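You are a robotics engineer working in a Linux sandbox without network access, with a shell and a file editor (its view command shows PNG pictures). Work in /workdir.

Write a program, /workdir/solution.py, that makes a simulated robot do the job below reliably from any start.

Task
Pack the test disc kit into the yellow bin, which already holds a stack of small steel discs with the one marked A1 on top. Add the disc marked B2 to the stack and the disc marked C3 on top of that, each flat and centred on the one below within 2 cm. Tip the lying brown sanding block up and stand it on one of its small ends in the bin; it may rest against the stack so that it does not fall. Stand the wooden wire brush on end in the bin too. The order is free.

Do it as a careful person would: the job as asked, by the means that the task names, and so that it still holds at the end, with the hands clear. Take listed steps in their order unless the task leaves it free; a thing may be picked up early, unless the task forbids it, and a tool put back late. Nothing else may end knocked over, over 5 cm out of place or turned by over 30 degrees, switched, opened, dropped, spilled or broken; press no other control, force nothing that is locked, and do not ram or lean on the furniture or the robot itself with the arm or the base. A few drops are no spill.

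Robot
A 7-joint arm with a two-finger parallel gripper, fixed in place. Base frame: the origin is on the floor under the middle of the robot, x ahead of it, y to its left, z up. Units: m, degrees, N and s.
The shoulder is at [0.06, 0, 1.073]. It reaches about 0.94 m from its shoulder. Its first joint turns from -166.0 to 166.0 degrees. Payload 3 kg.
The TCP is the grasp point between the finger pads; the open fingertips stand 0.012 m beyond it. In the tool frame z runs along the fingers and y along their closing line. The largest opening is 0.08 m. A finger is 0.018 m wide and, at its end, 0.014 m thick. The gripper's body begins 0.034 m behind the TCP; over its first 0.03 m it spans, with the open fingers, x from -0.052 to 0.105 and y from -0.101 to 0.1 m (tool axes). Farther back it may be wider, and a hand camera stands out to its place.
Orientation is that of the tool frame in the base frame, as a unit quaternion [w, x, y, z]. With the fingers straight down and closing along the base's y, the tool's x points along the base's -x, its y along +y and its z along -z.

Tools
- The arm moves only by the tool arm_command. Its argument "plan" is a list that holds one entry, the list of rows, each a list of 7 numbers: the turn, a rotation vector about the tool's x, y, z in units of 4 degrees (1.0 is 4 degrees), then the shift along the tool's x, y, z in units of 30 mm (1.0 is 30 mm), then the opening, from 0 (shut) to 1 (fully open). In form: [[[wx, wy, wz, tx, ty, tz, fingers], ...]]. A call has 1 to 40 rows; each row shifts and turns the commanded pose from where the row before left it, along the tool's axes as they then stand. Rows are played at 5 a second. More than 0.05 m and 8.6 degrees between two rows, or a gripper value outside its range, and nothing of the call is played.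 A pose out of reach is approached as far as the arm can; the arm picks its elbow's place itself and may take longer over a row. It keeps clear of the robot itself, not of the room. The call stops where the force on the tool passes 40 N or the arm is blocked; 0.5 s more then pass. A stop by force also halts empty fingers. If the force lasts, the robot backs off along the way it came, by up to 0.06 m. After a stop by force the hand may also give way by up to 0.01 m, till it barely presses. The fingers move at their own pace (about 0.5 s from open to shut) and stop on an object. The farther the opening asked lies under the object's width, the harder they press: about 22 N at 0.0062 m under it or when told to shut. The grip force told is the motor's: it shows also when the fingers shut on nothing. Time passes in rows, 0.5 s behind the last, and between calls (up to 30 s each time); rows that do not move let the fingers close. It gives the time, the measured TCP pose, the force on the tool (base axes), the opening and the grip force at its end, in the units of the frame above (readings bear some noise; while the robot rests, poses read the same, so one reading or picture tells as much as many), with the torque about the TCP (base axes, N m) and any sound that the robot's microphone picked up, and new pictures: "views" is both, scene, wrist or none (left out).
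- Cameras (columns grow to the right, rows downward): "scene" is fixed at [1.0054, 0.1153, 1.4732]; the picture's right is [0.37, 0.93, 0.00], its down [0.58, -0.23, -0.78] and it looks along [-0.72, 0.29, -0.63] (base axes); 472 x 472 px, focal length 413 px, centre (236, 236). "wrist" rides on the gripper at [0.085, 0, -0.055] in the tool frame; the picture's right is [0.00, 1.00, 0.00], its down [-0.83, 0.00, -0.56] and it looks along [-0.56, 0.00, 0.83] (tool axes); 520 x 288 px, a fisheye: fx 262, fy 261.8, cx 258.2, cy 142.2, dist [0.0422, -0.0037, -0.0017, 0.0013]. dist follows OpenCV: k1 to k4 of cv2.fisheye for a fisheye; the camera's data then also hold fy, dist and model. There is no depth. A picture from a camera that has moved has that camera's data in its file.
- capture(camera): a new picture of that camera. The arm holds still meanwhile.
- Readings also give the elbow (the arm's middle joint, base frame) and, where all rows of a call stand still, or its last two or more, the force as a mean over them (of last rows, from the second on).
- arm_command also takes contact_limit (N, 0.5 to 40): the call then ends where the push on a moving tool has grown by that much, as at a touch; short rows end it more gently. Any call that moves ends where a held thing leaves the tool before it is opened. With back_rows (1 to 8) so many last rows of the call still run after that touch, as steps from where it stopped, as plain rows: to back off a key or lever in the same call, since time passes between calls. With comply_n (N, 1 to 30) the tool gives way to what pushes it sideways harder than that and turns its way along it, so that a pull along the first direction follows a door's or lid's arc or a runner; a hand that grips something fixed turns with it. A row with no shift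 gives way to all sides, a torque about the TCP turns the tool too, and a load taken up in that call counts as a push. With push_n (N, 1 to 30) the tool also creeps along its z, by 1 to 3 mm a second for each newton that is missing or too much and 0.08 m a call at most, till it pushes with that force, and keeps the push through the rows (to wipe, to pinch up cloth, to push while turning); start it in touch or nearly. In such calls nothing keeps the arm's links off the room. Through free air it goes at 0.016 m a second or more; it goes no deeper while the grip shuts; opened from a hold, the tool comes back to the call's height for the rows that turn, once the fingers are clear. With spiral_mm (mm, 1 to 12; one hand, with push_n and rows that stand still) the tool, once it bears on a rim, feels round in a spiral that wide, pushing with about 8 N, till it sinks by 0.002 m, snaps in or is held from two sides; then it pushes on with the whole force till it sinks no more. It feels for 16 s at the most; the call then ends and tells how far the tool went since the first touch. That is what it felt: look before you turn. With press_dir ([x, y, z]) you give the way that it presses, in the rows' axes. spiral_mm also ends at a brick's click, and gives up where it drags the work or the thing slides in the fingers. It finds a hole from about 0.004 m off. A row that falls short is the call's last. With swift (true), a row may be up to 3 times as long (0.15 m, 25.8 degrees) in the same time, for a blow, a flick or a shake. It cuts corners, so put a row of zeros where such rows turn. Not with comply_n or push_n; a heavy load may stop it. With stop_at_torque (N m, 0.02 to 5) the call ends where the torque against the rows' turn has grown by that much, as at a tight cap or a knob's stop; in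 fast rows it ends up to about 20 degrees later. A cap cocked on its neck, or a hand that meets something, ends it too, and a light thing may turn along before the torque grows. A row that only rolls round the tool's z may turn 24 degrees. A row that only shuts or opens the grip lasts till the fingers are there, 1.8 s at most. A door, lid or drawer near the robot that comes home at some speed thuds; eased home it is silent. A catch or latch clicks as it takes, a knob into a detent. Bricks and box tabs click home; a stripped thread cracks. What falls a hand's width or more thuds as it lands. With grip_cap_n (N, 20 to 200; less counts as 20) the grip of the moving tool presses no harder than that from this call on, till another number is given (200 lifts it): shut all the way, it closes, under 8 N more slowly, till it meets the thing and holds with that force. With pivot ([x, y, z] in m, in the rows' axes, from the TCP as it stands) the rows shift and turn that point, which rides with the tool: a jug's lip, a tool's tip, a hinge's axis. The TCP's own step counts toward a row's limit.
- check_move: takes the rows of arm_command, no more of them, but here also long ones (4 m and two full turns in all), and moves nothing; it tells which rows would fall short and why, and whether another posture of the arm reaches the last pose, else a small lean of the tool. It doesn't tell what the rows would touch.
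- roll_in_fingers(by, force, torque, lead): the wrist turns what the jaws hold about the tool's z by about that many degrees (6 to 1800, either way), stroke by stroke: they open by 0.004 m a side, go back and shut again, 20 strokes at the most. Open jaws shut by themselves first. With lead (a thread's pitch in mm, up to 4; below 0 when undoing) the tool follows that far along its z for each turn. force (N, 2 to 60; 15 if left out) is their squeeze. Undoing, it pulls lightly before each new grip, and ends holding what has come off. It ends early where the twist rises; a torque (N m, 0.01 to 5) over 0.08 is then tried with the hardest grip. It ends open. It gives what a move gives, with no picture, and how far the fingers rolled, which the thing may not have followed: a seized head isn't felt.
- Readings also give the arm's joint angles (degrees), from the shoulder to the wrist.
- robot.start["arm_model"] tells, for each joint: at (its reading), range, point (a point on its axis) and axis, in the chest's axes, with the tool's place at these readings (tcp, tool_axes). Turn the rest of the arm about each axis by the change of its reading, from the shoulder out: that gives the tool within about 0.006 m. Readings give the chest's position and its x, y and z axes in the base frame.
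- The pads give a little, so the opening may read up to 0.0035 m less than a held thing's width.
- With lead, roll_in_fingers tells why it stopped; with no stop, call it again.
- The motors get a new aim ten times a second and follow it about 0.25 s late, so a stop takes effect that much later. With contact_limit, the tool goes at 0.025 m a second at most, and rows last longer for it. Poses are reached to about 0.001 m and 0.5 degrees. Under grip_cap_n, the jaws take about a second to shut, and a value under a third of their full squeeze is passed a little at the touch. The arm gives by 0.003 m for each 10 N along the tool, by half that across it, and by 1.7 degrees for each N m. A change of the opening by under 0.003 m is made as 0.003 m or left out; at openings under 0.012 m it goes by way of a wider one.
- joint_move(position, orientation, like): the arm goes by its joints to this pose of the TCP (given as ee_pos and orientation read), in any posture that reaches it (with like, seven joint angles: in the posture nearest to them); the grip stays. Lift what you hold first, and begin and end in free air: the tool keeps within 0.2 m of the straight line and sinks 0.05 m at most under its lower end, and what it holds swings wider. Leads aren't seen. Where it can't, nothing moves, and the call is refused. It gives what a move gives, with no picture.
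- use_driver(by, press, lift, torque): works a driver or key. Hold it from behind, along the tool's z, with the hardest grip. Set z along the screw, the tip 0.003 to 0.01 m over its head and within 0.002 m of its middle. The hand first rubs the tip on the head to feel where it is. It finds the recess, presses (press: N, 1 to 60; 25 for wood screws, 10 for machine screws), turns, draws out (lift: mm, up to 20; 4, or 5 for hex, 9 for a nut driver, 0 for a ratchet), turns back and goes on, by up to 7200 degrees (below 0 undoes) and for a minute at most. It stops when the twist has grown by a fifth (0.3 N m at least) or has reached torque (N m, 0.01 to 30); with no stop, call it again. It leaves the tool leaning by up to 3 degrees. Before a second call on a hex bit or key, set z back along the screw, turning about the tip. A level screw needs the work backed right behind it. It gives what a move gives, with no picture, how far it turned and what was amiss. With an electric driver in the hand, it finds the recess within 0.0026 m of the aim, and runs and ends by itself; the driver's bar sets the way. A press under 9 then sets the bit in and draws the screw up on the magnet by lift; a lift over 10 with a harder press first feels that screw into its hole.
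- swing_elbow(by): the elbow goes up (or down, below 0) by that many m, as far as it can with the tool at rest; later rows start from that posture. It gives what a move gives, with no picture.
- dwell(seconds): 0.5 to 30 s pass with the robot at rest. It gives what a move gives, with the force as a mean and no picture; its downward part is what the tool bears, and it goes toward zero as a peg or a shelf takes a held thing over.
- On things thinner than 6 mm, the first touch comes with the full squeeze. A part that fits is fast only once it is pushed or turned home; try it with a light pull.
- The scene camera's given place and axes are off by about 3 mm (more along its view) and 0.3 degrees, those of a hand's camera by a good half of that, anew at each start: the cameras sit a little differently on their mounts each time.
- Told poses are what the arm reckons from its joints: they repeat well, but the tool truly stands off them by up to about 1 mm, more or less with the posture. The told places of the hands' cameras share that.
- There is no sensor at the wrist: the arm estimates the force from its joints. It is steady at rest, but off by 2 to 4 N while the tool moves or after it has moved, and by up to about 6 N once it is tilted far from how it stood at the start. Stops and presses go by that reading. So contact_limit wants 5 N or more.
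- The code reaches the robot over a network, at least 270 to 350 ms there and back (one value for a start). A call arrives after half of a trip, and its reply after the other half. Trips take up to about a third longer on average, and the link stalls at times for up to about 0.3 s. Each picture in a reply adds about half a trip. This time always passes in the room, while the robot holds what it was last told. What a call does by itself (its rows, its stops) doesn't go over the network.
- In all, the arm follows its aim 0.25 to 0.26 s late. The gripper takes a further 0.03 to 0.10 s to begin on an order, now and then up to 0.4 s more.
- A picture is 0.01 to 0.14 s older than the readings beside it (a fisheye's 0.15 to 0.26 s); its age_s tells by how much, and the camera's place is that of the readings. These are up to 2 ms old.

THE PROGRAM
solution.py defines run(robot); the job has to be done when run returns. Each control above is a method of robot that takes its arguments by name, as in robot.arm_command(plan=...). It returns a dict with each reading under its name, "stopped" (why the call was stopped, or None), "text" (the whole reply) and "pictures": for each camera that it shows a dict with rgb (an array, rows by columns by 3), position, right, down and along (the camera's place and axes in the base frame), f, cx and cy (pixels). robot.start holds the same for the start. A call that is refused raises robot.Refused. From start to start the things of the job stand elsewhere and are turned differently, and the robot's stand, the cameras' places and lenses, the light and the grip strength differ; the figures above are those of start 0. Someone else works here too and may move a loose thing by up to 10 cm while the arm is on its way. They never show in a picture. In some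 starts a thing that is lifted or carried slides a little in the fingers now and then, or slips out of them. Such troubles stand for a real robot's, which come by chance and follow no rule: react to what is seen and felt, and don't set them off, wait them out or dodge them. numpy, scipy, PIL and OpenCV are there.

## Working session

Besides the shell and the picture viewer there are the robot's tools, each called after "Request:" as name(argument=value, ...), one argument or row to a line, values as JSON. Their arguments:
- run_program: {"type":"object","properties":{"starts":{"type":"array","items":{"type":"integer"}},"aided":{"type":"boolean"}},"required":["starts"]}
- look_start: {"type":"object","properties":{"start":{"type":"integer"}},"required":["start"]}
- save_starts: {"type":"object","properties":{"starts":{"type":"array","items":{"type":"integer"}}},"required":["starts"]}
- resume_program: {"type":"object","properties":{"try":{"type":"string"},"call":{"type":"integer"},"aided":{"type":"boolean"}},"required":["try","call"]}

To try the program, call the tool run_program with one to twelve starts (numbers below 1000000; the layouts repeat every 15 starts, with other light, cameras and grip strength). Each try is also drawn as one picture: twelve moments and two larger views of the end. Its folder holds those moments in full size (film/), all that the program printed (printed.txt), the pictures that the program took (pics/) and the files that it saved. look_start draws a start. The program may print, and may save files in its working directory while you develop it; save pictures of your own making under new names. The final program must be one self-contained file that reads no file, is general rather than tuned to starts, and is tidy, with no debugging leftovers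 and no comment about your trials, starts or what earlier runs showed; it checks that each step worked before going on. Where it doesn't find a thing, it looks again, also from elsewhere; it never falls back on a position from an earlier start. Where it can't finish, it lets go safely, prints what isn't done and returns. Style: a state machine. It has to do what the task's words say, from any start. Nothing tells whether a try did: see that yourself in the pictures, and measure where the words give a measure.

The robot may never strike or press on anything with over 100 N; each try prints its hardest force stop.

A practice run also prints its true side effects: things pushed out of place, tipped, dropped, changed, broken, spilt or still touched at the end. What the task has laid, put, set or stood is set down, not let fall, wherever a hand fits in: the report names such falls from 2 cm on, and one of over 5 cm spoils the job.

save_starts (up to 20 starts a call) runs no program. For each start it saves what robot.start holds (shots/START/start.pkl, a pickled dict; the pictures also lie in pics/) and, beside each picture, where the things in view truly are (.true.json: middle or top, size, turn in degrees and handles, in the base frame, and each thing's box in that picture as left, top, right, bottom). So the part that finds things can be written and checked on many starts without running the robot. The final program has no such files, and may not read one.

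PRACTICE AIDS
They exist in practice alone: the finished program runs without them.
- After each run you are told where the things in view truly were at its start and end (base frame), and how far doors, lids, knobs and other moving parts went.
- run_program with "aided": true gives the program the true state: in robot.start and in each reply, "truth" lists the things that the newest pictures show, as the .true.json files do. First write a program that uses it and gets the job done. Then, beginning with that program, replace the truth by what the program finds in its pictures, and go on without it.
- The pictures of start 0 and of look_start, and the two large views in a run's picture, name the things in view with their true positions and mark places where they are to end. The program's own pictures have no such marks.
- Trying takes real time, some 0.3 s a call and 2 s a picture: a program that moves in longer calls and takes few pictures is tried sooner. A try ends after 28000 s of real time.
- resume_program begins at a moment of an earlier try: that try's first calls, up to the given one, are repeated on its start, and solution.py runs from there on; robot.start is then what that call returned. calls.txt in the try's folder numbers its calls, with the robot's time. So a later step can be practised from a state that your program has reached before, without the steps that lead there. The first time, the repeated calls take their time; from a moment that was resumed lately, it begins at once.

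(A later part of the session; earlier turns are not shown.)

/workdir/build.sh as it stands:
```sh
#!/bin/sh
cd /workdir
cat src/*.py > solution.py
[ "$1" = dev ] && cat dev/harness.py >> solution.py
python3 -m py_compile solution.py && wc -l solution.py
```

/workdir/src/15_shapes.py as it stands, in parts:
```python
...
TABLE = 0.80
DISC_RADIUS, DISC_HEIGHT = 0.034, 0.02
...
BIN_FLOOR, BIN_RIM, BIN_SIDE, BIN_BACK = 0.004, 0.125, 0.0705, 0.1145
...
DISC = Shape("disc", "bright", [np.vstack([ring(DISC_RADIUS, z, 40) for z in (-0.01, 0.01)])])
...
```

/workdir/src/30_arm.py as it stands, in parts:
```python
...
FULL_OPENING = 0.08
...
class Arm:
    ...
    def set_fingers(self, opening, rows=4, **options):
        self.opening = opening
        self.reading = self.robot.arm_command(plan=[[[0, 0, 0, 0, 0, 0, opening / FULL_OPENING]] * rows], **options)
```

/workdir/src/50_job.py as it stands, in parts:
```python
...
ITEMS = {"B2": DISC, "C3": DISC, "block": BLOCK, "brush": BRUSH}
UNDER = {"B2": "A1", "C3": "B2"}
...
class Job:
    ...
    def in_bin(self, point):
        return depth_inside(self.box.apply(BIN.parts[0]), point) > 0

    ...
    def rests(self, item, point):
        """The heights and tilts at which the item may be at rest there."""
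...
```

```bash
cd /workdir && cat src/45_eyes.py src/50_job.py; cat dev/harness.py; ls src; cat src/00*
```

```text
# ---------------------------------------------------------------------------- taking pictures


class Eyes:
    def __init__(self, arm):
        self.arm, self.mount_error = arm, np.zeros(3)

    def scene(self, hidden=()):
        return View(self.arm.robot.capture(camera="scene")["pictures"]["scene"], hidden)

    def wrist(self):
        fingers = [self.arm.pose.apply(part) for part in finger_parts(self.arm.width)]
        return View(self.arm.robot.capture(camera="wrist")["pictures"]["wrist"], fingers, self.mount_error)

    def look(self, target, offset, lowest, rolls=range(0, 360, 30)):
        """A wrist view of the target from about that offset, with the hand no lower than lowest."""
        arm = self.arm
        outward = level(target + offset - arm.model.shoulder)
        for reach in (0.78, 0.68, 0.55):
            eye = target + offset - unit(outward) * max(0, np.linalg.norm(outward) - reach)
            ahead, poses = unit(target - eye), []
            for roll in rolls:
                side = unit(np.cross(ahead, turn(Z, roll) @ X))
                rotation = np.column_stack([np.cross(side, ahead), side, ahead]) @ turn(Y, 28)
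                poses.append(above(Pose(eye - rotation @ CAMERA_AT, rotation), (), lowest))
            postures, strain = arm.model.solve(poses)
            for k in np.argsort(strain + travel(arm.joints, postures))[:3]:
                if strain[k] < STRAIN_LIMIT and self.rise(lowest) and arm.jump(poses[k], postures[k]):
                    return self.wrist()
        return None

    def rise(self, lowest):
        """Lifts the empty hand into free air, drawing it in a little where straight up is out of reach."""
        arm = self.arm
        goal = above(arm.pose, (), lowest)
        if goal.gap(arm.pose)[0] < 0.01:
            return True
        inward = unit(level(arm.model.shoulder - goal.p))
        goals = [goal.shifted(inward * by) for by in (0, 0.04, 0.1)]
        return arm.move(next((goal for goal in goals if arm.can_follow(goal)), goals[-1]))

    def calibrate(self, disc, views):
        """Finds how far the wrist camera is off its told place, from views of one disc with the hand
        turned different ways.  Returns the disc's true pose."""
        seen = [fit(DISC, disc, [view], (0.01, 0.01, 0.01, 0, 0, 0)) for view in views]
        good = [(view, pose) for view, pose in zip(views, seen) if agreement(DISC, pose, view) > 0.8]
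        if len(good) < 3:
            return disc
        rows = np.vstack([np.hstack([np.eye(3)[:, :2], -view.axes.T]) for view, _ in good])
        misses = np.concatenate([pose.p - disc.p for _, pose in good])
        answer = np.linalg.solve(rows.T @ rows + np.diag([0, 0, 0.1, 0.1, 0.5]), rows.T @ misses)
        self.mount_error = self.mount_error + answer[2:]
        for view in views:
            view.eye = view.eye + answer[2:] @ view.axes
        return disc.shifted(np.append(answer[:2], 0))


# ---------------------------------------------------------------------------- the job

ITEMS = {"B2": DISC, "C3": DISC, "block": BLOCK, "brush": BRUSH}
UNDER = {"B2": "A1", "C3": "B2"}
TASKS = {"B2": "disc B2 is not on the stack", "C3": "disc C3 is not on the stack",
         "block": "the sanding block does not stand in the bin", "brush": "the wire brush does not stand in the bin"}
MAX_SETBACKS = 8
WORK_AREA = np.array([0.4, 0.4, TABLE])


class State(Enum):
    SURVEY = auto()
    CHOOSE = auto()
    FIND = auto()
    PLAN = auto()
    DRAG = auto()
    GRASP = auto()
    LIFT = auto()
    CARRY = auto()
    SET_DOWN = auto()
    PUT_BACK = auto()
    CHECK = auto()
    FINISH = auto()
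    END = auto()


class Job:
    """Each state is the method of its name and returns the next state."""

    def __init__(self, robot):
        self.robot, self.arm = robot, Arm(robot)
        self.eyes = Eyes(self.arm)
        self.box = None                                 # the bin's pose
        self.packed = {}                                # poses in the bin's frame, by name
        self.places = {item: [] for item in ITEMS}      # where to look first for each item
        self.table = []                                 # points known to lie over the table
        self.setbacks = Counter()
        self.item = self.thing = self.views = self.room = self.move = self.chosen = self.held = self.goal = None
        self.banned = []

    def run(self):
        state = State.SURVEY
        while state is not State.END:
            state = getattr(self, state.name.lower())()

    # ---- what is known

    @property
    def shape(self):
        return ITEMS[self.item]

    def solids(self):
        inside = [(ITEMS.get(name, DISC), self.box @ pose) for name, pose in self.packed.items()]
        return [(BIN, self.box), *inside] if self.box else []

    def free_air(self):
        return max([FREE_AIR] + [np.vstack(parts_at(*solid))[:, 2].max() + 0.07 for solid in self.solids()])

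    def in_bin(self, point):
        return depth_inside(self.box.apply(BIN.parts[0]), point) > 0

    def holding(self):
        return abs(self.arm.width - self.move.width) < 0.006

    def rests(self, item, point):
        """The heights and tilts at which the item may be at rest there."""
        ground = TABLE + BIN_FLOOR * self.in_bin(point)
        if ITEMS[item] is DISC:
            on_stack = [self.box.p[2] + self.packed[UNDER[item]].p[2] + DISC_HEIGHT] if self.in_bin(point) else []
            return [Pose(z * Z, np.eye(3)) for z in [ground + DISC_HEIGHT / 2, *on_stack]]
        if ITEMS[item] is BLOCK:
            return [Pose((ground + height / 2) * Z, tilt) for height, tilt in zip(BLOCK_SIZE, (ON_END, ON_SIDE, np.eye(3)))]
        return [Pose((ground + 0.02) * Z, np.eye(3))]

    def setback(self, reason, then):
        print(f"{self.item or 'bin'}: {reason}")
        self.setbacks[self.item] += 1
        return then

    # ---- looking

    def look(self, target, offset, **options):
        return self.eyes.look(target, offset, self.free_air(), **options)

    def look_from_both_sides(self, target, side, height):
        views = [self.look(target, way * side + height * Z) for way in (-1, 1)]
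        return [view for view in views if view]

    def wide_views(self):
        """The scene camera's view, then wrist views from high up all over the work area."""
        yield self.eyes.scene()
        for offset in [np.zeros(3), *ring(0.27, 0, 6)]:
            view = self.look(WORK_AREA + offset, 0.45 * Z)
            if view:
                yield view

    def candidates(self, item, view):
        """Points outside the bin where the view may show the item."""
        found = find_shape(ITEMS[item], self.rests(item, np.full(3, np.inf))[-1], [view], WORK_AREA, 0.6)
        return [pose.p for score, pose in found if score > 0.36 and not self.in_bin(pose.p)]

    def hints(self):
        yield from list(self.places[self.item])
        for view in self.wide_views():
            view.hide([self.box.apply(np.vstack(BIN.parts))] + [part for s in self.solids() for part in parts_at(*s)])
            yield from self.candidates(self.item, view)

    def identify(self, disc, view):
        """Reads the disc's mark, from nearer by where the first view does not show it clearly."""
        mark = read_mark(disc, [view])
        if mark is None and self.arm.feel(above(self.arm.pose.shifted(-0.1 * Z), (), self.free_air() - 0.055)):
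            mark = read_mark(disc, [self.eyes.wrist()])
        return mark

    def measure_hold(self):
        """Finds how the thing sits in the fingers; returns the view, with that thing blanked out."""
        view, tool = self.eyes.wrist(), self.arm.pose
        guess = tool @ self.held
        if self.shape is BRUSH:
            pivot = (self.held @ Pose(BRUSH_GRIP, np.eye(3))).p
            guess = find_swing([tool @ hanging(swing).shifted(pivot) for swing in range(-45, 60)], view)
        spin = 0 if self.shape is DISC else 2
        seen = fit(self.shape, guess, [view], (0.005, 0.001, 0.004, 1, 3, spin), tool.R, (16, 10, 6, 3, 3, 2, 2))
        if fits(self.shape, seen, [view]) > 0.6:
            self.held = tool.inverse() @ seen
        view.hide(parts_at(self.shape, tool @ self.held) + [(tool @ self.held).apply(BRISTLES)] * (self.shape is BRUSH))
        return view

    def follow_bin(self, views):
        """Updates the bin's pose; false where the views do not show it near where it was."""
        box = fit(BIN, self.box, views, (0.004, 0.004, 0, 0, 0, 2))
        if fits(BIN, box, views) < 0.6:
            return False
        if box.gap(self.box)[0] > 0.004 or box.gap(self.box)[1] > 2:
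            self.box = box
        return True

    # ---- states

    def survey(self):
        for wide in self.wide_views():
            score, rough = find_shape(BIN, Pose((TABLE - BIN_RIM / 2) * Z, np.eye(3)), [wide], WORK_AREA, 0.6)[0]
            view = self.look(rough.p + BIN_RIM * Z, 0.4 * Z) if score > 0.25 else None
            found = locate(BIN, [Pose(TABLE * Z, np.eye(3))], [view], rough.p) if view else []
            if found:
                self.box = found[0]
                break
        else:
            return State.FINISH
        if self.packed:
            return State.CHECK
        tops = [Pose((TABLE + BIN_FLOOR + (count - 0.5) * DISC_HEIGHT) * Z, np.eye(3)) for count in range(2, 6)]
        stacks = [disc for disc in locate(DISC, tops, [view], self.box.p) if self.in_bin(disc.p)]
        if not stacks:
            return self.setback("no stack seen", State.SURVEY if self.setbacks[None] < 2 else State.FINISH)
        views = [self.look(stacks[0].p, 0.23 * Z, rolls=(roll - 20, roll, roll + 20)) for roll in range(0, 360, 90)]
        views = [view, *[view for view in views if view]]
        stack = fit(DISC, stacks[0], views, (0.01, 0.01, 0.02, 0, 0, 0))
        stack = stack.at_height(min([top.p[2] for top in tops], key=lambda z: abs(z - stack.p[2])))
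        stack = self.eyes.calibrate(stack, views)
        self.box = fit(BIN, self.box, views, ON_A_LEVEL)
        self.packed["A1"] = self.box.inverse() @ stack
        self.table += list(self.box.apply(BIN.parts[0]))
        first = View(self.robot.start["pictures"]["scene"])
        self.places = {item: self.candidates(item, first) for item in ITEMS}
        return State.CHOOSE

    def choose(self):
        for item in ITEMS:
            if item not in self.packed and UNDER.get(item, "A1") in self.packed and self.setbacks[item] < MAX_SETBACKS:
                if item != self.item:
                    self.item, self.banned = item, []
                return State.FIND
        return State.FINISH

    def find(self):
        self.arm.opening = FULL_OPENING
        tried = []
        for hint in self.hints():
            if any(np.linalg.norm(level(hint - point)) < 0.03 for point in tried):
                continue
            tried.append(hint)
            view = self.look(level(hint) + (TABLE + 0.02) * Z, (0.29 if self.shape is DISC else 0.34) * Z)
            for thing in locate(self.shape, self.rests(self.item, hint), [view], hint) if view else []:
                mark = self.identify(thing, view) if self.shape is DISC else self.item
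                if mark:
                    self.places[mark] = [thing.p]
                    self.table += list(np.vstack(parts_at(self.shape, thing)))
                    tried.append(thing.p)
                if mark == self.item:
                    self.thing, self.views = thing, [view]
                    return State.PLAN
        self.places[self.item] = []
        self.setbacks[self.item] += 3
        return self.setback("not found", State.CHECK)

    def plan(self):
        centre = self.thing.apply(BRUSH_GRIP / 2) if self.shape is BRUSH else self.thing.p
        side = np.cross(Z, unit(level(centre - self.arm.model.shoulder)))
        views = self.look_from_both_sides(centre, 0.1 * side, 0.35)
        thing = fit(self.shape, self.thing, views + self.views, ON_A_LEVEL)
        if not views or not max(agreement(self.shape, thing, view) for view in views) > 0.65:
            return self.setback("no longer where it was seen", State.CHOOSE)
        self.thing, self.room = thing, Room(self.solids(), views + self.views, self.shape, thing)
        self.move = self.move_for(thing)
        self.chosen = make_plan(self.arm.model, self.room, self.move, self.banned)
        lying_block = self.shape is BLOCK and abs(thing.R[2, 0]) < 0.5
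        if lying_block and (not self.chosen or self.chosen.crowding > 1.2):
            drag = drag_move(self.room, thing, np.array(self.table))
            way = make_plan(self.arm.model, self.room, drag)
            if way and (not self.chosen or (way.cost < self.chosen.cost and self.setbacks[self.item] < 2)):
                self.move, self.chosen = drag, way
                return State.DRAG
        if self.chosen:
            return State.GRASP
        self.banned = []
        self.setbacks[self.item] += 2
        return self.setback("no room for the hand", State.CHOOSE)

    def move_for(self, thing):
        if self.shape is DISC:
            return stack_move(thing, self.box @ self.packed[UNDER[self.item]])
        if self.shape is BRUSH:
            return brush_move(thing, self.box, [pose for shape, pose in self.solids() if shape is DISC])
        if abs(thing.R[2, 0]) > 0.5:
            return block_move(thing, self.box)
        return tip_move(thing, free_spots(self.room, thing, np.array(self.table)))

    def approach(self):
        """Brings the open hand close to the thing and looks once more; the tool's pose for the grip."""
        arm, thing, grip = self.arm, self.chosen.thing, self.chosen.grip
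        tool = thing @ grip.tool
        arm.set_fingers(self.move.opening)
        high = above(overhead(tool), (), self.free_air())
        if not (self.eyes.rise(self.free_air()) and arm.jump(high, self.chosen.posture) and arm.feel(backed_off(tool))):
            self.banned.append(tool)
            return None
        view = self.eyes.wrist()
        seen = fit(self.shape, thing, [view], (0.005, 0.005, 0, 0, 0, 0 if self.shape is DISC else 3),
                   reaches=(14, 8, 5, 3, 2, 2))
        if fits(self.shape, seen, [view]) < 0.6 or seen.gap(thing)[0] > 0.012:
            return None
        if self.shape is DISC and read_mark(seen, [view]) not in (None, self.item):
            return None
        self.thing = seen
        return seen @ grip.tool

    def withdraw(self):
        """Takes the open hand back along the fingers and then up."""
        self.arm.move(backed_off(self.arm.pose), speed=0.08)
        self.eyes.rise(self.free_air())

    def drag(self):
        arm, tool = self.arm, self.approach()
        if tool is None:
            return self.setback("could not get at it", State.CHOOSE)
        cost, _ = weigh_goals(arm.model, self.room, self.move, self.chosen.grip.held)
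        goal = self.move.goals[cost.argmin()][1]
        arm.feel(backed_off(tool, 0.01))
        arm.feel(backed_off(tool, -0.006), speed=0.012, limit=6)
        if abs(arm.pose.p[2] - tool.p[2]) < 0.005:
            arm.move((goal @ self.chosen.grip.tool).at_height(arm.pose.p[2]), speed=0.04, push_n=8)
            self.places[self.item] = [goal.p]
        self.withdraw()
        return self.setback("drawn into the open", State.CHOOSE)

    def grasp(self):
        arm, tool = self.arm, self.approach()
        if tool is None:
            return self.setback("could not get at it, or it has moved", State.CHOOSE)
        if not arm.feel(backed_off(tool, APPROACH - 0.005), tool):
            self.banned.append(tool)
            self.withdraw()
            return self.setback("the hand met something", State.CHOOSE)
        arm.set_fingers(0, rows=8, grip_cap_n=20 if self.shape is BRUSH else 200)
        if self.holding():
            return State.LIFT
        arm.set_fingers(self.move.opening)
        self.withdraw()
        return self.setback("missed", State.CHOOSE)

    def lost(self):
        self.places[self.item] = [self.arm.pose.apply(self.held.p)]
        self.arm.set_fingers(self.move.opening)
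        return self.setback("slipped out of the fingers", State.CHOOSE)

    def lift(self):
        self.held = self.chosen.grip.held
        self.arm.move(*lift_route(self.shape, self.thing, self.chosen.grip, self.arm.model.shoulder), speed=0.1)
        if not self.holding():
            return self.lost()
        self.measure_hold()
        return State.CARRY

    def transport(self, hover, posture):
        """Carries the load to the pose, turning the short or the long way round, else by the joints."""
        arm = self.arm
        height = max(arm.pose.p[2], hover.p[2])
        start, end = arm.pose.at_height(height), hover.at_height(height)
        extra = -360 * np.sign(rotation_vector(end.R @ start.R.T)[2])
        long_way = [start.towards(end, share).turned(turn(Z, extra * share)) for share in np.arange(1, 13) / 12]
        for route in ([start, end, hover], [start, *long_way, hover]):
            if arm.can_follow(*route):
                return arm.move(*route)
        return arm.move(start.shifted(0.06 * Z)) and arm.jump(end.shifted(0.06 * Z), posture) and arm.move(hover)

    def carry(self):
        arm = self.arm
        cost, postures = weigh_goals(arm.model, self.room, self.move, self.held)
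        if not np.isfinite(cost).any():
            return self.setback("cannot be put down as it is held", State.PUT_BACK)
        best = np.argmin(cost + travel(arm.joints, postures))
        self.goal = self.move.goals[best][1]
        arrived = self.transport(self.hover(), postures[best])
        if not self.holding():
            return self.lost()
        if not arrived:
            self.move.goals.pop(best)
            return self.setback("could not be carried there", State.CARRY if self.move.goals else State.PUT_BACK)
        view, box = self.measure_hold(), self.box
        if self.in_bin(self.goal.p):
            if not self.follow_bin([view]):
                return self.setback("the bin is not where it was", State.PUT_BACK)
            self.goal = self.box @ (box.inverse() @ self.goal)
        return State.SET_DOWN

    def hover(self):
        return above(self.goal @ self.held.inverse(), parts_at(self.shape, self.held))

    def set_down(self):
        arm, goal = self.arm, self.goal
        route = [goal.shifted(0.012 * Z)]
        if self.shape is BRUSH:
            goal = goal.turned(turn(-self.box.R[:, 0], 9), goal.apply(BRUSH_FOOT) + 0.055 * Z)
            goal = goal.shifted((self.box.p[2] + BIN_FLOOR - goal.apply(BRUSH_FOOT)[2]) * Z)
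            route = [self.goal.shifted(0.02 * Z), goal.shifted(0.012 * Z)]
        tool = goal @ self.held.inverse()
        clear = arm.move(self.hover(), speed=0.06) and arm.feel(*[pose @ self.held.inverse() for pose in route], limit=6)
        landed = clear and not arm.feel(tool.shifted(-0.012 * Z), speed=0.012, limit=5)
        if not self.holding():
            return self.lost()
        if not landed:
            arm.move(self.hover(), speed=0.06)
            self.measure_hold()
            return self.setback("did not land where it should",
                                State.CARRY if self.setbacks[self.item] < MAX_SETBACKS else State.PUT_BACK)
        self.goal = arm.pose @ self.held
        arm.set_fingers(self.move.opening, rows=6)
        self.withdraw()
        self.places[self.item], self.banned = [goal.p], []
        if not self.in_bin(goal.p):
            return State.CHOOSE
        self.packed[self.item] = self.box.inverse() @ goal
        return State.CHECK

    def put_back(self):
        arm, grip = self.arm, self.chosen.grip
        *low, high = lift_route(self.shape, self.thing, grip, arm.model.shoulder)
        self.transport(high, arm.model.solve([high])[0][0])
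        arm.feel(*low[::-1], self.thing @ grip.tool, limit=12)
        arm.set_fingers(self.move.opening, rows=6)
        self.withdraw()
        self.banned.append(self.thing @ grip.tool)
        return State.CHECK

    def check(self):
        """Looks into the bin and keeps as packed only what stands there as it should."""
        views = self.look_from_both_sides(self.box.apply([0, 0.02, 0.1]), 0.09 * self.box.R[:, 0], 0.28)
        if not self.follow_bin(views):
            return self.setback("the bin has moved", State.SURVEY if self.setbacks[self.item] < MAX_SETBACKS else State.FINISH)
        for item in [item for item in ITEMS if item in self.packed and not (item == "B2" and "C3" in self.packed)]:
            pose = self.seen_packed(item, views)
            if pose:
                self.packed[item] = self.box.inverse() @ pose
            else:
                self.places[item] = [self.box.apply(self.packed.pop(item).p)]
                self.item = item
                self.setback("does not stand as it should", None)
        return State.CHOOSE

    def seen_packed(self, item, views):
        shape, pose = ITEMS[item], self.box @ self.packed[item]
        if shape is DISC:
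            below = self.box @ self.packed[UNDER[item]]
            found = locate(DISC, [pose], views, pose.p, 0.06)
            return found[0] if found and np.linalg.norm(level(found[0].p - below.p)) < 0.012 else None
        guesses, most = [pose], 15
        if shape is BRUSH:
            foot, most = pose.apply(BRUSH_FOOT), 25
            guesses = [pose.turned(self.box.R @ turn(X, -back) @ turn(Y, aside) @ self.box.R.T, foot)
                       for back, aside in product((0, 5, 10), (-4, 0, 4))]
        seen = max([fit(shape, guess, views, (0.008, 0.008, 0.002, 4, 4, 8)) for guess in guesses],
                   key=lambda guess: fits(shape, guess, views))
        lean = angle_between(seen.R[:, 0], np.sign(seen.R[2, 0]) * Z)
        return seen if fits(shape, seen, views) > 0.5 and lean < most else None

    def finish(self):
        self.eyes.rise(self.free_air())
        undone = [task for item, task in TASKS.items() if item not in self.packed]
        print("Not done: " + "; ".join(undone) + "." if undone else "The kit is packed.")
        return State.END


def run(robot):
    Job(robot).run()


# ================= dev harness (never in the final file) =================
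import pickle as _pickle, time as _time, traceback as _tb


class _Rec:
    def __init__(s, robot):
        s._r, s.start, s.Refused, s.log, s.truth = robot, robot.start, robot.Refused, [], {}
        s.out = open('trace.txt', 'w'); s.note(robot.start)
    def note(s, r):
        if r.get('truth'): s.truth = r['truth']
    def say(s, *a):
        print(*a, file=s.out, flush=True)
    def __getattr__(s, name):
        def call(**k):
            try: r = getattr(s._r, name)(**k)
            except s.Refused as e:
                s.log.append((name, k, str(e))); s.say('   ', len(s.log), name, 'REFUSED', str(e)[:150]); raise
            s.log.append((name, k, r)); s.note(r)
            if r.get('stopped'): s.say('   ', len(s.log), name, 'STOP', r['stopped'][:110], r.get('ee_pos'), r.get('force'), r.get('gripper_width'))
            if 'sound' in r: s.say('   ', len(s.log), 'SOUND', r['sound'])
            return r
        return call


_NAMES = {'disc': 'steel test disc', 'bin': 'parts bin'}


def _miss(rec, shape, pose):
    c = [np.array(o['centre']) for o in rec.truth if o['name'] == _NAMES.get(shape.name, shape.name)]
    p = pose.p + (0.062 * Z if shape is BIN else 0)
    return np.round(1000 * (p - min(c, key=lambda a: np.linalg.norm(a - p))), 1).tolist() if c else ''


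def run(robot):
    rec = _Rec(robot); job = Job(rec); state = State.SURVEY; t0 = _time.time()
    global fits
    plain = fits
    seen = []
    def fits(shape, pose, views):
        v = plain(shape, pose, views); seen.append(f'{shape.name[:3]}{v:.2f}'); return v
    try:
        while state is not State.END:
            del seen[:]
            nxt = getattr(job, state.name.lower())(); extra = ''
            if state is State.SURVEY and job.box: extra = f'mount {np.round(1000 * job.eyes.mount_error, 1)} bin {_miss(rec, BIN, job.box)} A1 {"A1" in job.packed and _miss(rec, DISC, job.box @ job.packed["A1"])}'
            if state in (State.FIND, State.PLAN, State.GRASP) and job.thing: extra = f'miss {_miss(rec, job.shape, job.thing)} w {job.arm.width}'
            if state is State.PLAN and job.chosen: extra += f' cost {job.chosen.cost:.2f} crowd {job.chosen.crowding:.2f} lean {angle_between((job.chosen.thing @ job.chosen.grip.tool).R[:, 2], -Z):.0f}'
            if state in (State.LIFT, State.CARRY):
                d = job.held @ job.chosen.grip.held.inverse()
                extra = f'miss {_miss(rec, job.shape, job.arm.pose @ job.held)} slid {np.round(1000 * (job.held.p - job.chosen.grip.held.p), 1)} {np.round(rotation_vector(d.R), 1)} w {job.arm.width}'
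            if state is State.CHECK: extra = ' '.join(f'{k} {np.round(1000 * v.p).tolist()} {_miss(rec, ITEMS.get(k, DISC), job.box @ v)}' for k, v in job.packed.items() if k == job.item)
            if state is not State.CHOOSE: rec.say(len(rec.log), f't={job.arm.reading["clock"]:.0f}', job.item, state.name, '->', nxt.name, extra, ' '.join(seen[-6:]))
            state = nxt
    except Exception:
        rec.say(_tb.format_exc()); print(_tb.format_exc()[-600:])
    rec.say('real', round(_time.time() - t0))
    _pickle.dump((robot.start, rec.log), open('rec.pkl', 'wb'))
10_geometry.py
15_shapes.py
20_vision.py
22_marks.py
30_arm.py
40_plan.py
45_eyes.py
50_job.pycat: 'src/00*': No such file or directory
```

```bash
cd /workdir && python - <<'E'
import re
p='src/50_job.py'; s=open(p).read()
s=s.replace('''    def rests(self, item, point):
        """The heights and tilts at which the item may be at rest there."""
        ground = TABLE + BIN_FLOOR * self.in_bin(point)
        if ITEMS[item] is DISC:
            on_stack = [self.box.p[2] + self.packed[UNDER[item]].p[2] + DISC_HEIGHT] if self.in_bin(point) else []
''','''    def rests(self, item, in_bin):
        """The heights and tilts at which the item may be at rest, the likeliest last."""
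        ground = TABLE + BIN_FLOOR * in_bin
        if ITEMS[item] is DISC:
            on_stack = [self.box.p[2] + self.packed[UNDER[item]].p[2] + DISC_HEIGHT] if in_bin else []
''')
s=s.replace("self.rests(item, np.full(3, np.inf))[-1]","self.rests(item, False)[-1]")
s=s.replace("self.rests(self.item, hint)","self.rests(self.item, self.in_bin(hint))")
s=s.replace('''        self.arm.opening = FULL_OPENING
        tried = []''','''        if self.arm.opening < FULL_OPENING:
            self.arm.set_fingers(FULL_OPENING)
        tried = []''')
open(p,'w').write(s)
E
./build.sh dev; cat runs/018_start0/trace.txt; cat runs/018_start0/calls.txt | awk '{print $2}' | sort | uniq -c; head -30 runs/018_start0/calls.txt
```

```text
1335 solution.py
21 t=36 None SURVEY -> CHOOSE mount [ 0.2  0.4 -3.8] bin [-0.4, -0.4, 0.0] A1 [-0.9, -1.4, 0.0] bin0.77 bin0.98 dis0.87 dis1.00 dis1.00 dis1.00
23 t=41 B2 FIND -> PLAN miss [-0.6, -0.1, 0.0] w 0.08 dis0.98
27 t=47 B2 PLAN -> GRASP miss [-1.0, 0.1, 0.0] w 0.08 cost 2.90 crowd 0.72 lean 18 
33 t=67 B2 GRASP -> LIFT miss [-0.4, -1.3, 0.0] w 0.0676 dis1.00
35 t=70 B2 LIFT -> CARRY miss [-0.6, -2.3, 0.5] slid [-0.9  0.3 -0.5] [-0.1 -0.2 -0. ] w 0.0676 dis1.00
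39 t=79 B2 CARRY -> SET_DOWN miss [0.2, 1.2, 0.1] slid [ 0.2 -0.2  0.9] [ 0.   0.2 -0. ] w 0.0676 dis1.00 bin0.74
    42 arm_command STOP stopped in row 8: the force on the tool changed by as much as was asked; the commanded pose now lies on the ro [0.1086, 0.5936, 0.9035] [-1.4, 1.3, -8.6] 0.0676
46 t=92 B2 SET_DOWN -> CHECK  
50 t=96 B2 CHECK -> CHOOSE B2 [0.0, 74.0, 94.0] [-0.3, -1.4, 0.0] bin0.94 dis1.00
54 t=101 C3 FIND -> PLAN miss [0.6, 0.7, 0.0] w 0.0797 dis1.00
58 t=106 C3 PLAN -> GRASP miss [0.0, 0.4, 0.0] w 0.0797 cost 0.70 crowd 0.04 lean 0 
64 t=126 C3 GRASP -> LIFT miss [-0.2, 1.0, 0.0] w 0.0676 dis1.00
66 t=129 C3 LIFT -> CARRY miss [-0.5, 0.9, 0.9] slid [-1.2  0.3 -1.4] [0.1 0.3 0. ] w 0.0676 dis0.95
69 t=133 C3 CARRY -> SET_DOWN miss [-0.9, -0.9, 1.4] slid [ 1.1  0.3 -1.7] [-0.2 -1.2 -0. ] w 0.0676 dis0.96 bin0.73
    72 arm_command STOP stopped in row 8: the force on the tool changed by as much as was asked; the commanded pose now lies on the ro [0.1076, 0.5924, 0.9225] [-1.4, 0.1, -5.6] 0.0676
76 t=144 C3 SET_DOWN -> CHECK  
80 t=149 C3 CHECK -> CHOOSE C3 [0.0, 74.0, 114.0] [-0.3, -1.4, 0.0] bin0.92 dis1.00
82 t=153 block FIND -> PLAN miss [0.1, -0.3, 0.0] w 0.0797 san0.53 san0.47 san1.00
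86 t=158 block PLAN -> GRASP miss [0.1, -0.1, 0.0] w 0.0797 cost 1.76 crowd 0.12 lean 25 
90 t=173 block GRASP -> CHOOSE miss [-58.9, 32.9, 0.0] w 0.0797 san0.01
94 t=178 block FIND -> PLAN miss [-0.1, 0.2, 0.0] w 0.0797 san0.53 san0.48 san1.00
98 t=184 block PLAN -> GRASP miss [0.0, 0.1, 0.0] w 0.0797 cost 2.45 crowd 0.65 lean 25 
104 t=205 block GRASP -> LIFT miss [-2.1, 0.4, 0.0] w 0.0617 san1.00
106 t=207 block LIFT -> CARRY miss [0.4, -1.2, 1.3] slid [ 2.4  1.3 -2.3] [0.6 1.6 0.1] w 0.0617 san0.91
109 t=214 block CARRY -> SET_DOWN miss [-1.2, 0.8, 1.7] slid [ 2.7  0.5 -1.6] [-0.1  1.7 -0.1] w 0.0617 san0.99
    112 arm_command STOP stopped in row 6: the force on the tool changed by as much as was asked; the commanded pose now lies on the ro [0.5443, 0.3075, 0.8837] [-4.0, 1.8, -2.7] 0.0617
116 t=230 block SET_DOWN -> CHOOSE  
118 t=232 block FIND -> PLAN miss [-0.3, -0.5, 0.0] w 0.0797 san1.00 san0.65 san0.35
122 t=237 block PLAN -> GRASP miss [-0.2, -0.5, 0.0] w 0.0797 cost 0.62 crowd 0.00 lean 0 
128 t=251 block GRASP -> LIFT miss [-0.0, -0.4, 0.0] w 0.0298 san1.00
130 t=254 block LIFT -> CARRY miss [0.2, -0.2, -1.3] slid [-0.6 -0.4  0.7] [-0.6 -0.3 -0.3] w 0.0298 san1.00
133 t=260 block CARRY -> SET_DOWN miss [-0.1, -1.6, 1.0] slid [ 1.3 -0.5 -1.8] [-0.5  0.   0.1] w 0.0298 san1.00 bin0.90
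    136 arm_command STOP stopped in row 6: the force on the tool changed by as much as was asked; the commanded pose now lies on the ro [0.1088, 0.6963, 0.8999] [-1.9, -1.4, -1.1] 0.0298
140 t=275 block SET_DOWN -> CHECK  
144 t=280 block CHECK -> CHOOSE block [1.0, -31.0, 60.0] [0.6, -0.1, 0.7] bin0.94 dis1.00 san1.00 san1.00
146 t=283 brush FIND -> PLAN miss [0.6, -0.5, 0.0] w 0.0546 wir1.00 wir0.61
150 t=291 brush PLAN -> GRASP miss [0.7, -0.6, 0.0] w 0.0546 cost 0.91 crowd 0.04 lean 15 
156 t=309 brush GRASP -> LIFT miss [0.7, -0.2, 0.0] w 0.0226 wir1.00
158 t=315 brush LIFT -> CARRY miss [3.9, 0.3, 3.9] slid [24.5  0.   0.8] [ 0.3 10.8  0. ] w 0.0226 wir0.79
161 t=321 brush CARRY -> SET_DOWN miss [0.1, 0.5, 5.8] slid [23.9 -0.   0.4] [ 0.3 10.2  0.1] w 0.0226 wir0.84 bin1.00
    164 arm_command STOP stopped in row 5: the force on the tool changed by as much as was asked; the commanded pose now lies on the ro [0.0546, 0.5443, 1.0492] [0.5, -0.9, 0.0] 0.0226
166 t=335 brush SET_DOWN -> CHECK  
172 t=342 brush CHECK -> CHOOSE brush [51.0, 100.0, 137.0] [0.1, -0.4, 1.2] wir0.74 wir0.73 wir0.71 wir0.72 wir0.71 wir0.77
172 t=342 brush FINISH -> END  
real 990
      1 0.2
      1 101.4
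      1 101.8
      1 103.8
      1 104.1
      1 106.4
      1 106.8
      1 110.2
      1 113.6
      1 119.7
      1 120.0
      1 123.6
      1 126.3
      1 128.7
      1 129.0
      1 129.8
      1 13.7
      1 132.6
      1 132.9
      1 134.3
      1 136.3
      1 138.8
      1 14.0
      1 141.0
      1 142.6
      1 143.0
      1 144.0
      1 146.8
      1 147.3
      1 149.4
      1 149.8
      1 153.1
      1 153.4
      1 155.4
      1 155.8
      1 157.9
      1 158.2
      1 16.2
      1 16.6
      1 162.9
      1 166.3
      1 172.7
      1 173.1
      1 173.8
      1 175.6
      1 178.2
      1 178.5
      1 18.7
      1 181.4
      1 181.7
      1 183.8
      1 184.2
      1 188.4
      1 19.0
      1 191.8
      1 198.2
      1 198.6
      1 202.3
      1 204.9
      1 207.4
      1 207.7
      1 209.6
      1 21.1
      1 21.4
      1 214.1
      1 214.4
      1 215.8
      1 222.0
      1 224.1
      1 226.3
      1 227.9
      1 228.3
      1 229.9
      1 23.9
      1 232.0
      1 232.4
      1 234.2
      1 234.6
      1 236.6
      1 237.0
      1 239.2
      1 24.3
      1 241.2
      1 244.2
      1 244.6
      1 248.4
      1 251.1
      1 253.6
      1 253.9
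      1 254.5
      1 259.8
      1 260.1
      1 261.6
      1 267.7
      1 269.7
      1 27.3
      1 27.7
      1 271.9
      1 273.6
      1 273.9
      1 275.2
      1 277.6
      1 277.9
      1 279.9
      1 280.2
      1 283.1
      1 283.4
      1 285.5
      1 285.8
      1 291.4
      1 291.8
      1 294.4
      1 296.7
      1 3.7
      1 302.4
      1 302.7
      1 306.2
      1 308.8
      1 315.4
      1 315.8
      1 316.4
      1 320.7
      1 321.0
      1 322.4
      1 329.6
      1 33.4
      1 33.7
      1 331.5
      1 333.7
      1 335.3
      1 335.7
      1 337.0
      1 339.5
      1 339.9
      1 342.1
      1 342.5
      1 35.8
      1 36.1
      1 4.0
      1 41.2
      1 41.5
      1 44.2
      1 44.5
      1 46.7
      1 47.0
      1 50.8
      1 53.8
      1 60.0
      1 60.4
      1 64.4
      1 67.0
      1 69.6
      1 7.6
      1 70.0
      1 70.7
      1 71.0
      1 79.4
      1 79.8
      1 8.0
      1 81.1
      1 84.0
      1 86.3
      1 88.5
      1 90.2
      1 90.5
      1 91.8
      1 93.8
      1 94.2
      1 96.3
      1 96.6
      1 99.0
      1 99.3
1 0.2 s capture
2 3.7 s joint_move
3 4.0 s capture
4 7.6 s joint_move
5 8.0 s capture
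6 13.7 s joint_move
7 14.0 s capture
8 16.2 s joint_move
9 16.6 s capture
10 18.7 s joint_move
11 19.0 s capture
12 21.1 s joint_move
13 21.4 s capture
14 23.9 s joint_move
15 24.3 s capture
16 27.3 s joint_move
17 27.7 s capture
18 33.4 s joint_move
19 33.7 s capture
20 35.8 s joint_move
21 36.1 s capture
22 41.2 s joint_move
23 41.5 s capture
24 44.2 s joint_move
25 44.5 s capture
26 46.7 s joint_move
27 47.0 s capture
28 50.8 s arm_command
29 53.8 s joint_move
30 60.0 s arm_command
```

Request:
run_program(
  starts=[7,4,1,13],
  aided=true,
)

```text
start 7: the program ran to its end; ended at 374 s after 187 calls; force stops 0; side effects: none; picture: runs/019_start7/film.png
truly, at the start (base frame, m): steel test disc middle [0.564, 0.29, 0.81], turned 99.0 degrees; steel test disc middle [0.114, 0.47, 0.874], turned 52.0 degrees; steel test disc middle [0.466, 0.537, 0.81], turned -122.0 degrees; sanding block middle [0.245, 0.39, 0.815], turned 56.0 degrees; parts bin middle [0.157, 0.525, 0.862], turned 142.0 degrees; wire brush middle [0.52, 0.635, 0.82], turned -49.0 degrees; steel test disc middle [0.115, 0.47, 0.854], turned 52.0 degrees
truly, at the end (base frame, m): steel test disc middle [0.115, 0.466, 0.894], turned -78.0 degrees; steel test disc middle [0.114, 0.47, 0.874], turned 52.0 degrees; steel test disc middle [0.114, 0.464, 0.914], turned -122.0 degrees; sanding block middle [0.176, 0.548, 0.859], turned -132.0 degrees; parts bin middle [0.157, 0.525, 0.862], turned 142.0 degrees; wire brush middle [0.06, 0.474, 0.937], turned 58.0 degrees; steel test disc middle [0.115, 0.47, 0.854], turned 52.0 degrees; steel test disc middle [0.115, 0.47, 0.834], turned 52.0 degrees
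truly, parts that move: kitchen scale tare button slides from 0 (shut) to 2 (open) mm: -0 at the start, -0 to -0 on the way, -0 at the end; mould cleaner bottle trigger turns from 0 (shut) to 20 (open) degrees: -0 at the start, -0 to -0 on the way, -0 at the end
block: drawn into the open
block: drawn into the open
The kit is packed.

start 4: the program ran to its end; ended at 411 s after 208 calls; force stops 0; side effects: none; picture: runs/019_start4/film.png
truly, at the start (base frame, m): steel test disc middle [0.424, 0.241, 0.81], turned 3.0 degrees; steel test disc middle [0.184, 0.495, 0.874], turned -45.0 degrees; steel test disc middle [0.323, 0.549, 0.81], turned 83.0 degrees; sanding block middle [0.604, 0.157, 0.815], turned 5.0 degrees; parts bin middle [0.233, 0.445, 0.862], turned 45.0 degrees; wire brush middle [0.555, 0.527, 0.82], turned -42.0 degrees
truly, at the end (base frame, m): steel test disc middle [0.424, 0.241, 0.81], turned 3.0 degrees; steel test disc middle [0.184, 0.495, 0.874], turned -45.0 degrees; steel test disc middle [0.323, 0.549, 0.81], turned 83.0 degrees; sanding block middle [0.602, 0.201, 0.815], turned 5.0 degrees; parts bin middle [0.233, 0.445, 0.862], turned 45.0 degrees; wire brush middle [0.199, 0.553, 0.937], turned -46.0 degrees; steel test disc middle [0.184, 0.495, 0.854], turned -45.0 degrees; steel test disc middle [0.184, 0.495, 0.834], turned -45.0 degrees; steel test disc middle [0.184, 0.495, 0.814], turned -45.0 degrees; kitchen scale tare button middle [0.254, 0.671, 0.819], slid to -0.0 (shut 0.0, open 0.002); kitchen scale middle [0.276, 0.771, 0.809], turned -45.0 degrees
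truly, parts that move: kitchen scale tare button slides from 0 (shut) to 2 (open) mm: -0 at the start, -0 to -0 on the way, -0 at the end; mould cleaner bottle trigger turns from 0 (shut) to 20 (open) degrees: -0 at the start, -0 to -0 on the way, -0 at the end
B2: no room for the hand
B2: no room for the hand
B2: no room for the hand
block: drawn into the open
block: drawn into the open
block: the hand met something
block: the hand met something
block: drawn into the open
block: could not get at it, or it has moved
block: could not get at it, or it has moved
block: could not get at it, or it has moved
brush: the bin is not where it was
Not done: disc B2 is not on the stack; disc C3 is not on the stack; the sanding block does not stand in the bin.

start 1: the program ran to its end; ended at 209 s after 110 calls; force stops 0; side effects: none; picture: runs/019_start1/film.png
truly, at the start (base frame, m): steel test disc middle [0.553, 0.393, 0.81], turned -88.0 degrees; steel test disc middle [0.246, 0.505, 0.874], turned -30.0 degrees; steel test disc middle [0.42, 0.593, 0.81], turned -101.0 degrees; sanding block middle [0.427, 0.273, 0.815], turned 175.0 degrees; parts bin middle [0.307, 0.47, 0.862], turned 60.0 degrees; wire brush middle [0.643, 0.569, 0.82], turned 143.0 degrees; steel test disc middle [0.246, 0.505, 0.854], turned -30.0 degrees; steel test disc middle [0.247, 0.505, 0.834], turned -30.0 degrees; steel test disc middle [0.247, 0.505, 0.814], turned -30.0 degrees
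truly, at the end (base frame, m): steel test disc middle [0.553, 0.393, 0.81], turned -88.0 degrees; steel test disc middle [0.246, 0.505, 0.874], turned -30.0 degrees; steel test disc middle [0.42, 0.593, 0.81], turned -101.0 degrees; sanding block middle [0.336, 0.455, 0.859], turned -34.0 degrees; parts bin middle [0.307, 0.47, 0.862], turned 60.0 degrees; wire brush middle [0.244, 0.561, 0.937], turned -28.0 degrees; steel test disc middle [0.246, 0.505, 0.854], turned -30.0 degrees; steel test disc middle [0.247, 0.505, 0.834], turned -30.0 degrees; steel test disc middle [0.247, 0.505, 0.814], turned -30.0 degrees; kitchen scale tare button middle [0.36, 0.707, 0.819], slid to -0.0 (shut 0.0, open 0.002)
truly, parts that move: kitchen scale tare button slides from 0 (shut) to 2 (open) mm: -0 at the start, -0 to -0 on the way, -0 at the end; mould cleaner bottle trigger turns from 0 (shut) to 20 (open) degrees: -0 at the start, -0 to -0 on the way, -0 at the end
B2: no room for the hand
B2: no room for the hand
B2: no room for the hand
Not done: disc B2 is not on the stack; disc C3 is not on the stack.

start 13: the program ran to its end; ended at 280 s after 130 calls; force stops 0; side effects: none; picture: runs/019_start13/film.png
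truly, at the start (base frame, m): steel test disc middle [0.614, 0.43, 0.81], turned -111.0 degrees; steel test disc middle [0.198, 0.511, 0.874], turned -21.0 degrees; steel test disc middle [0.42, 0.684, 0.81], turned 121.0 degrees; sanding block middle [0.44, 0.342, 0.815], turned -95.0 degrees; parts bin middle [0.264, 0.486, 0.862], turned 69.0 degrees; wire brush middle [0.626, 0.598, 0.82], turned -42.0 degrees; steel test disc middle [0.198, 0.511, 0.854], turned -21.0 degrees; steel test disc middle [0.198, 0.511, 0.834], turned -21.0 degrees; steel test disc middle [0.198, 0.511, 0.814], turned -21.0 degrees
truly, at the end (base frame, m): steel test disc middle [0.614, 0.43, 0.81], turned -111.0 degrees; steel test disc middle [0.198, 0.511, 0.874], turned -21.0 degrees; steel test disc middle [0.42, 0.684, 0.81], turned 121.0 degrees; sanding block middle [0.293, 0.473, 0.859], turned 154.0 degrees; parts bin middle [0.264, 0.486, 0.862], turned 69.0 degrees; wire brush middle [0.189, 0.571, 0.936], turned -23.0 degrees; steel test disc middle [0.198, 0.511, 0.854], turned -21.0 degrees; steel test disc middle [0.198, 0.511, 0.834], turned -21.0 degrees; steel test disc middle [0.198, 0.511, 0.814], turned -21.0 degrees; kitchen scale tare button middle [0.324, 0.742, 0.819], slid to -0.0 (shut 0.0, open 0.002)
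truly, parts that move: kitchen scale tare button slides from 0 (shut) to 2 (open) mm: -0 at the start, -0 to -0 on the way, -0 at the end
B2: no room for the hand
B2: no room for the hand
B2: no room for the hand
block: drawn into the open
Not done: disc B2 is not on the stack; disc C3 is not on the stack.
```

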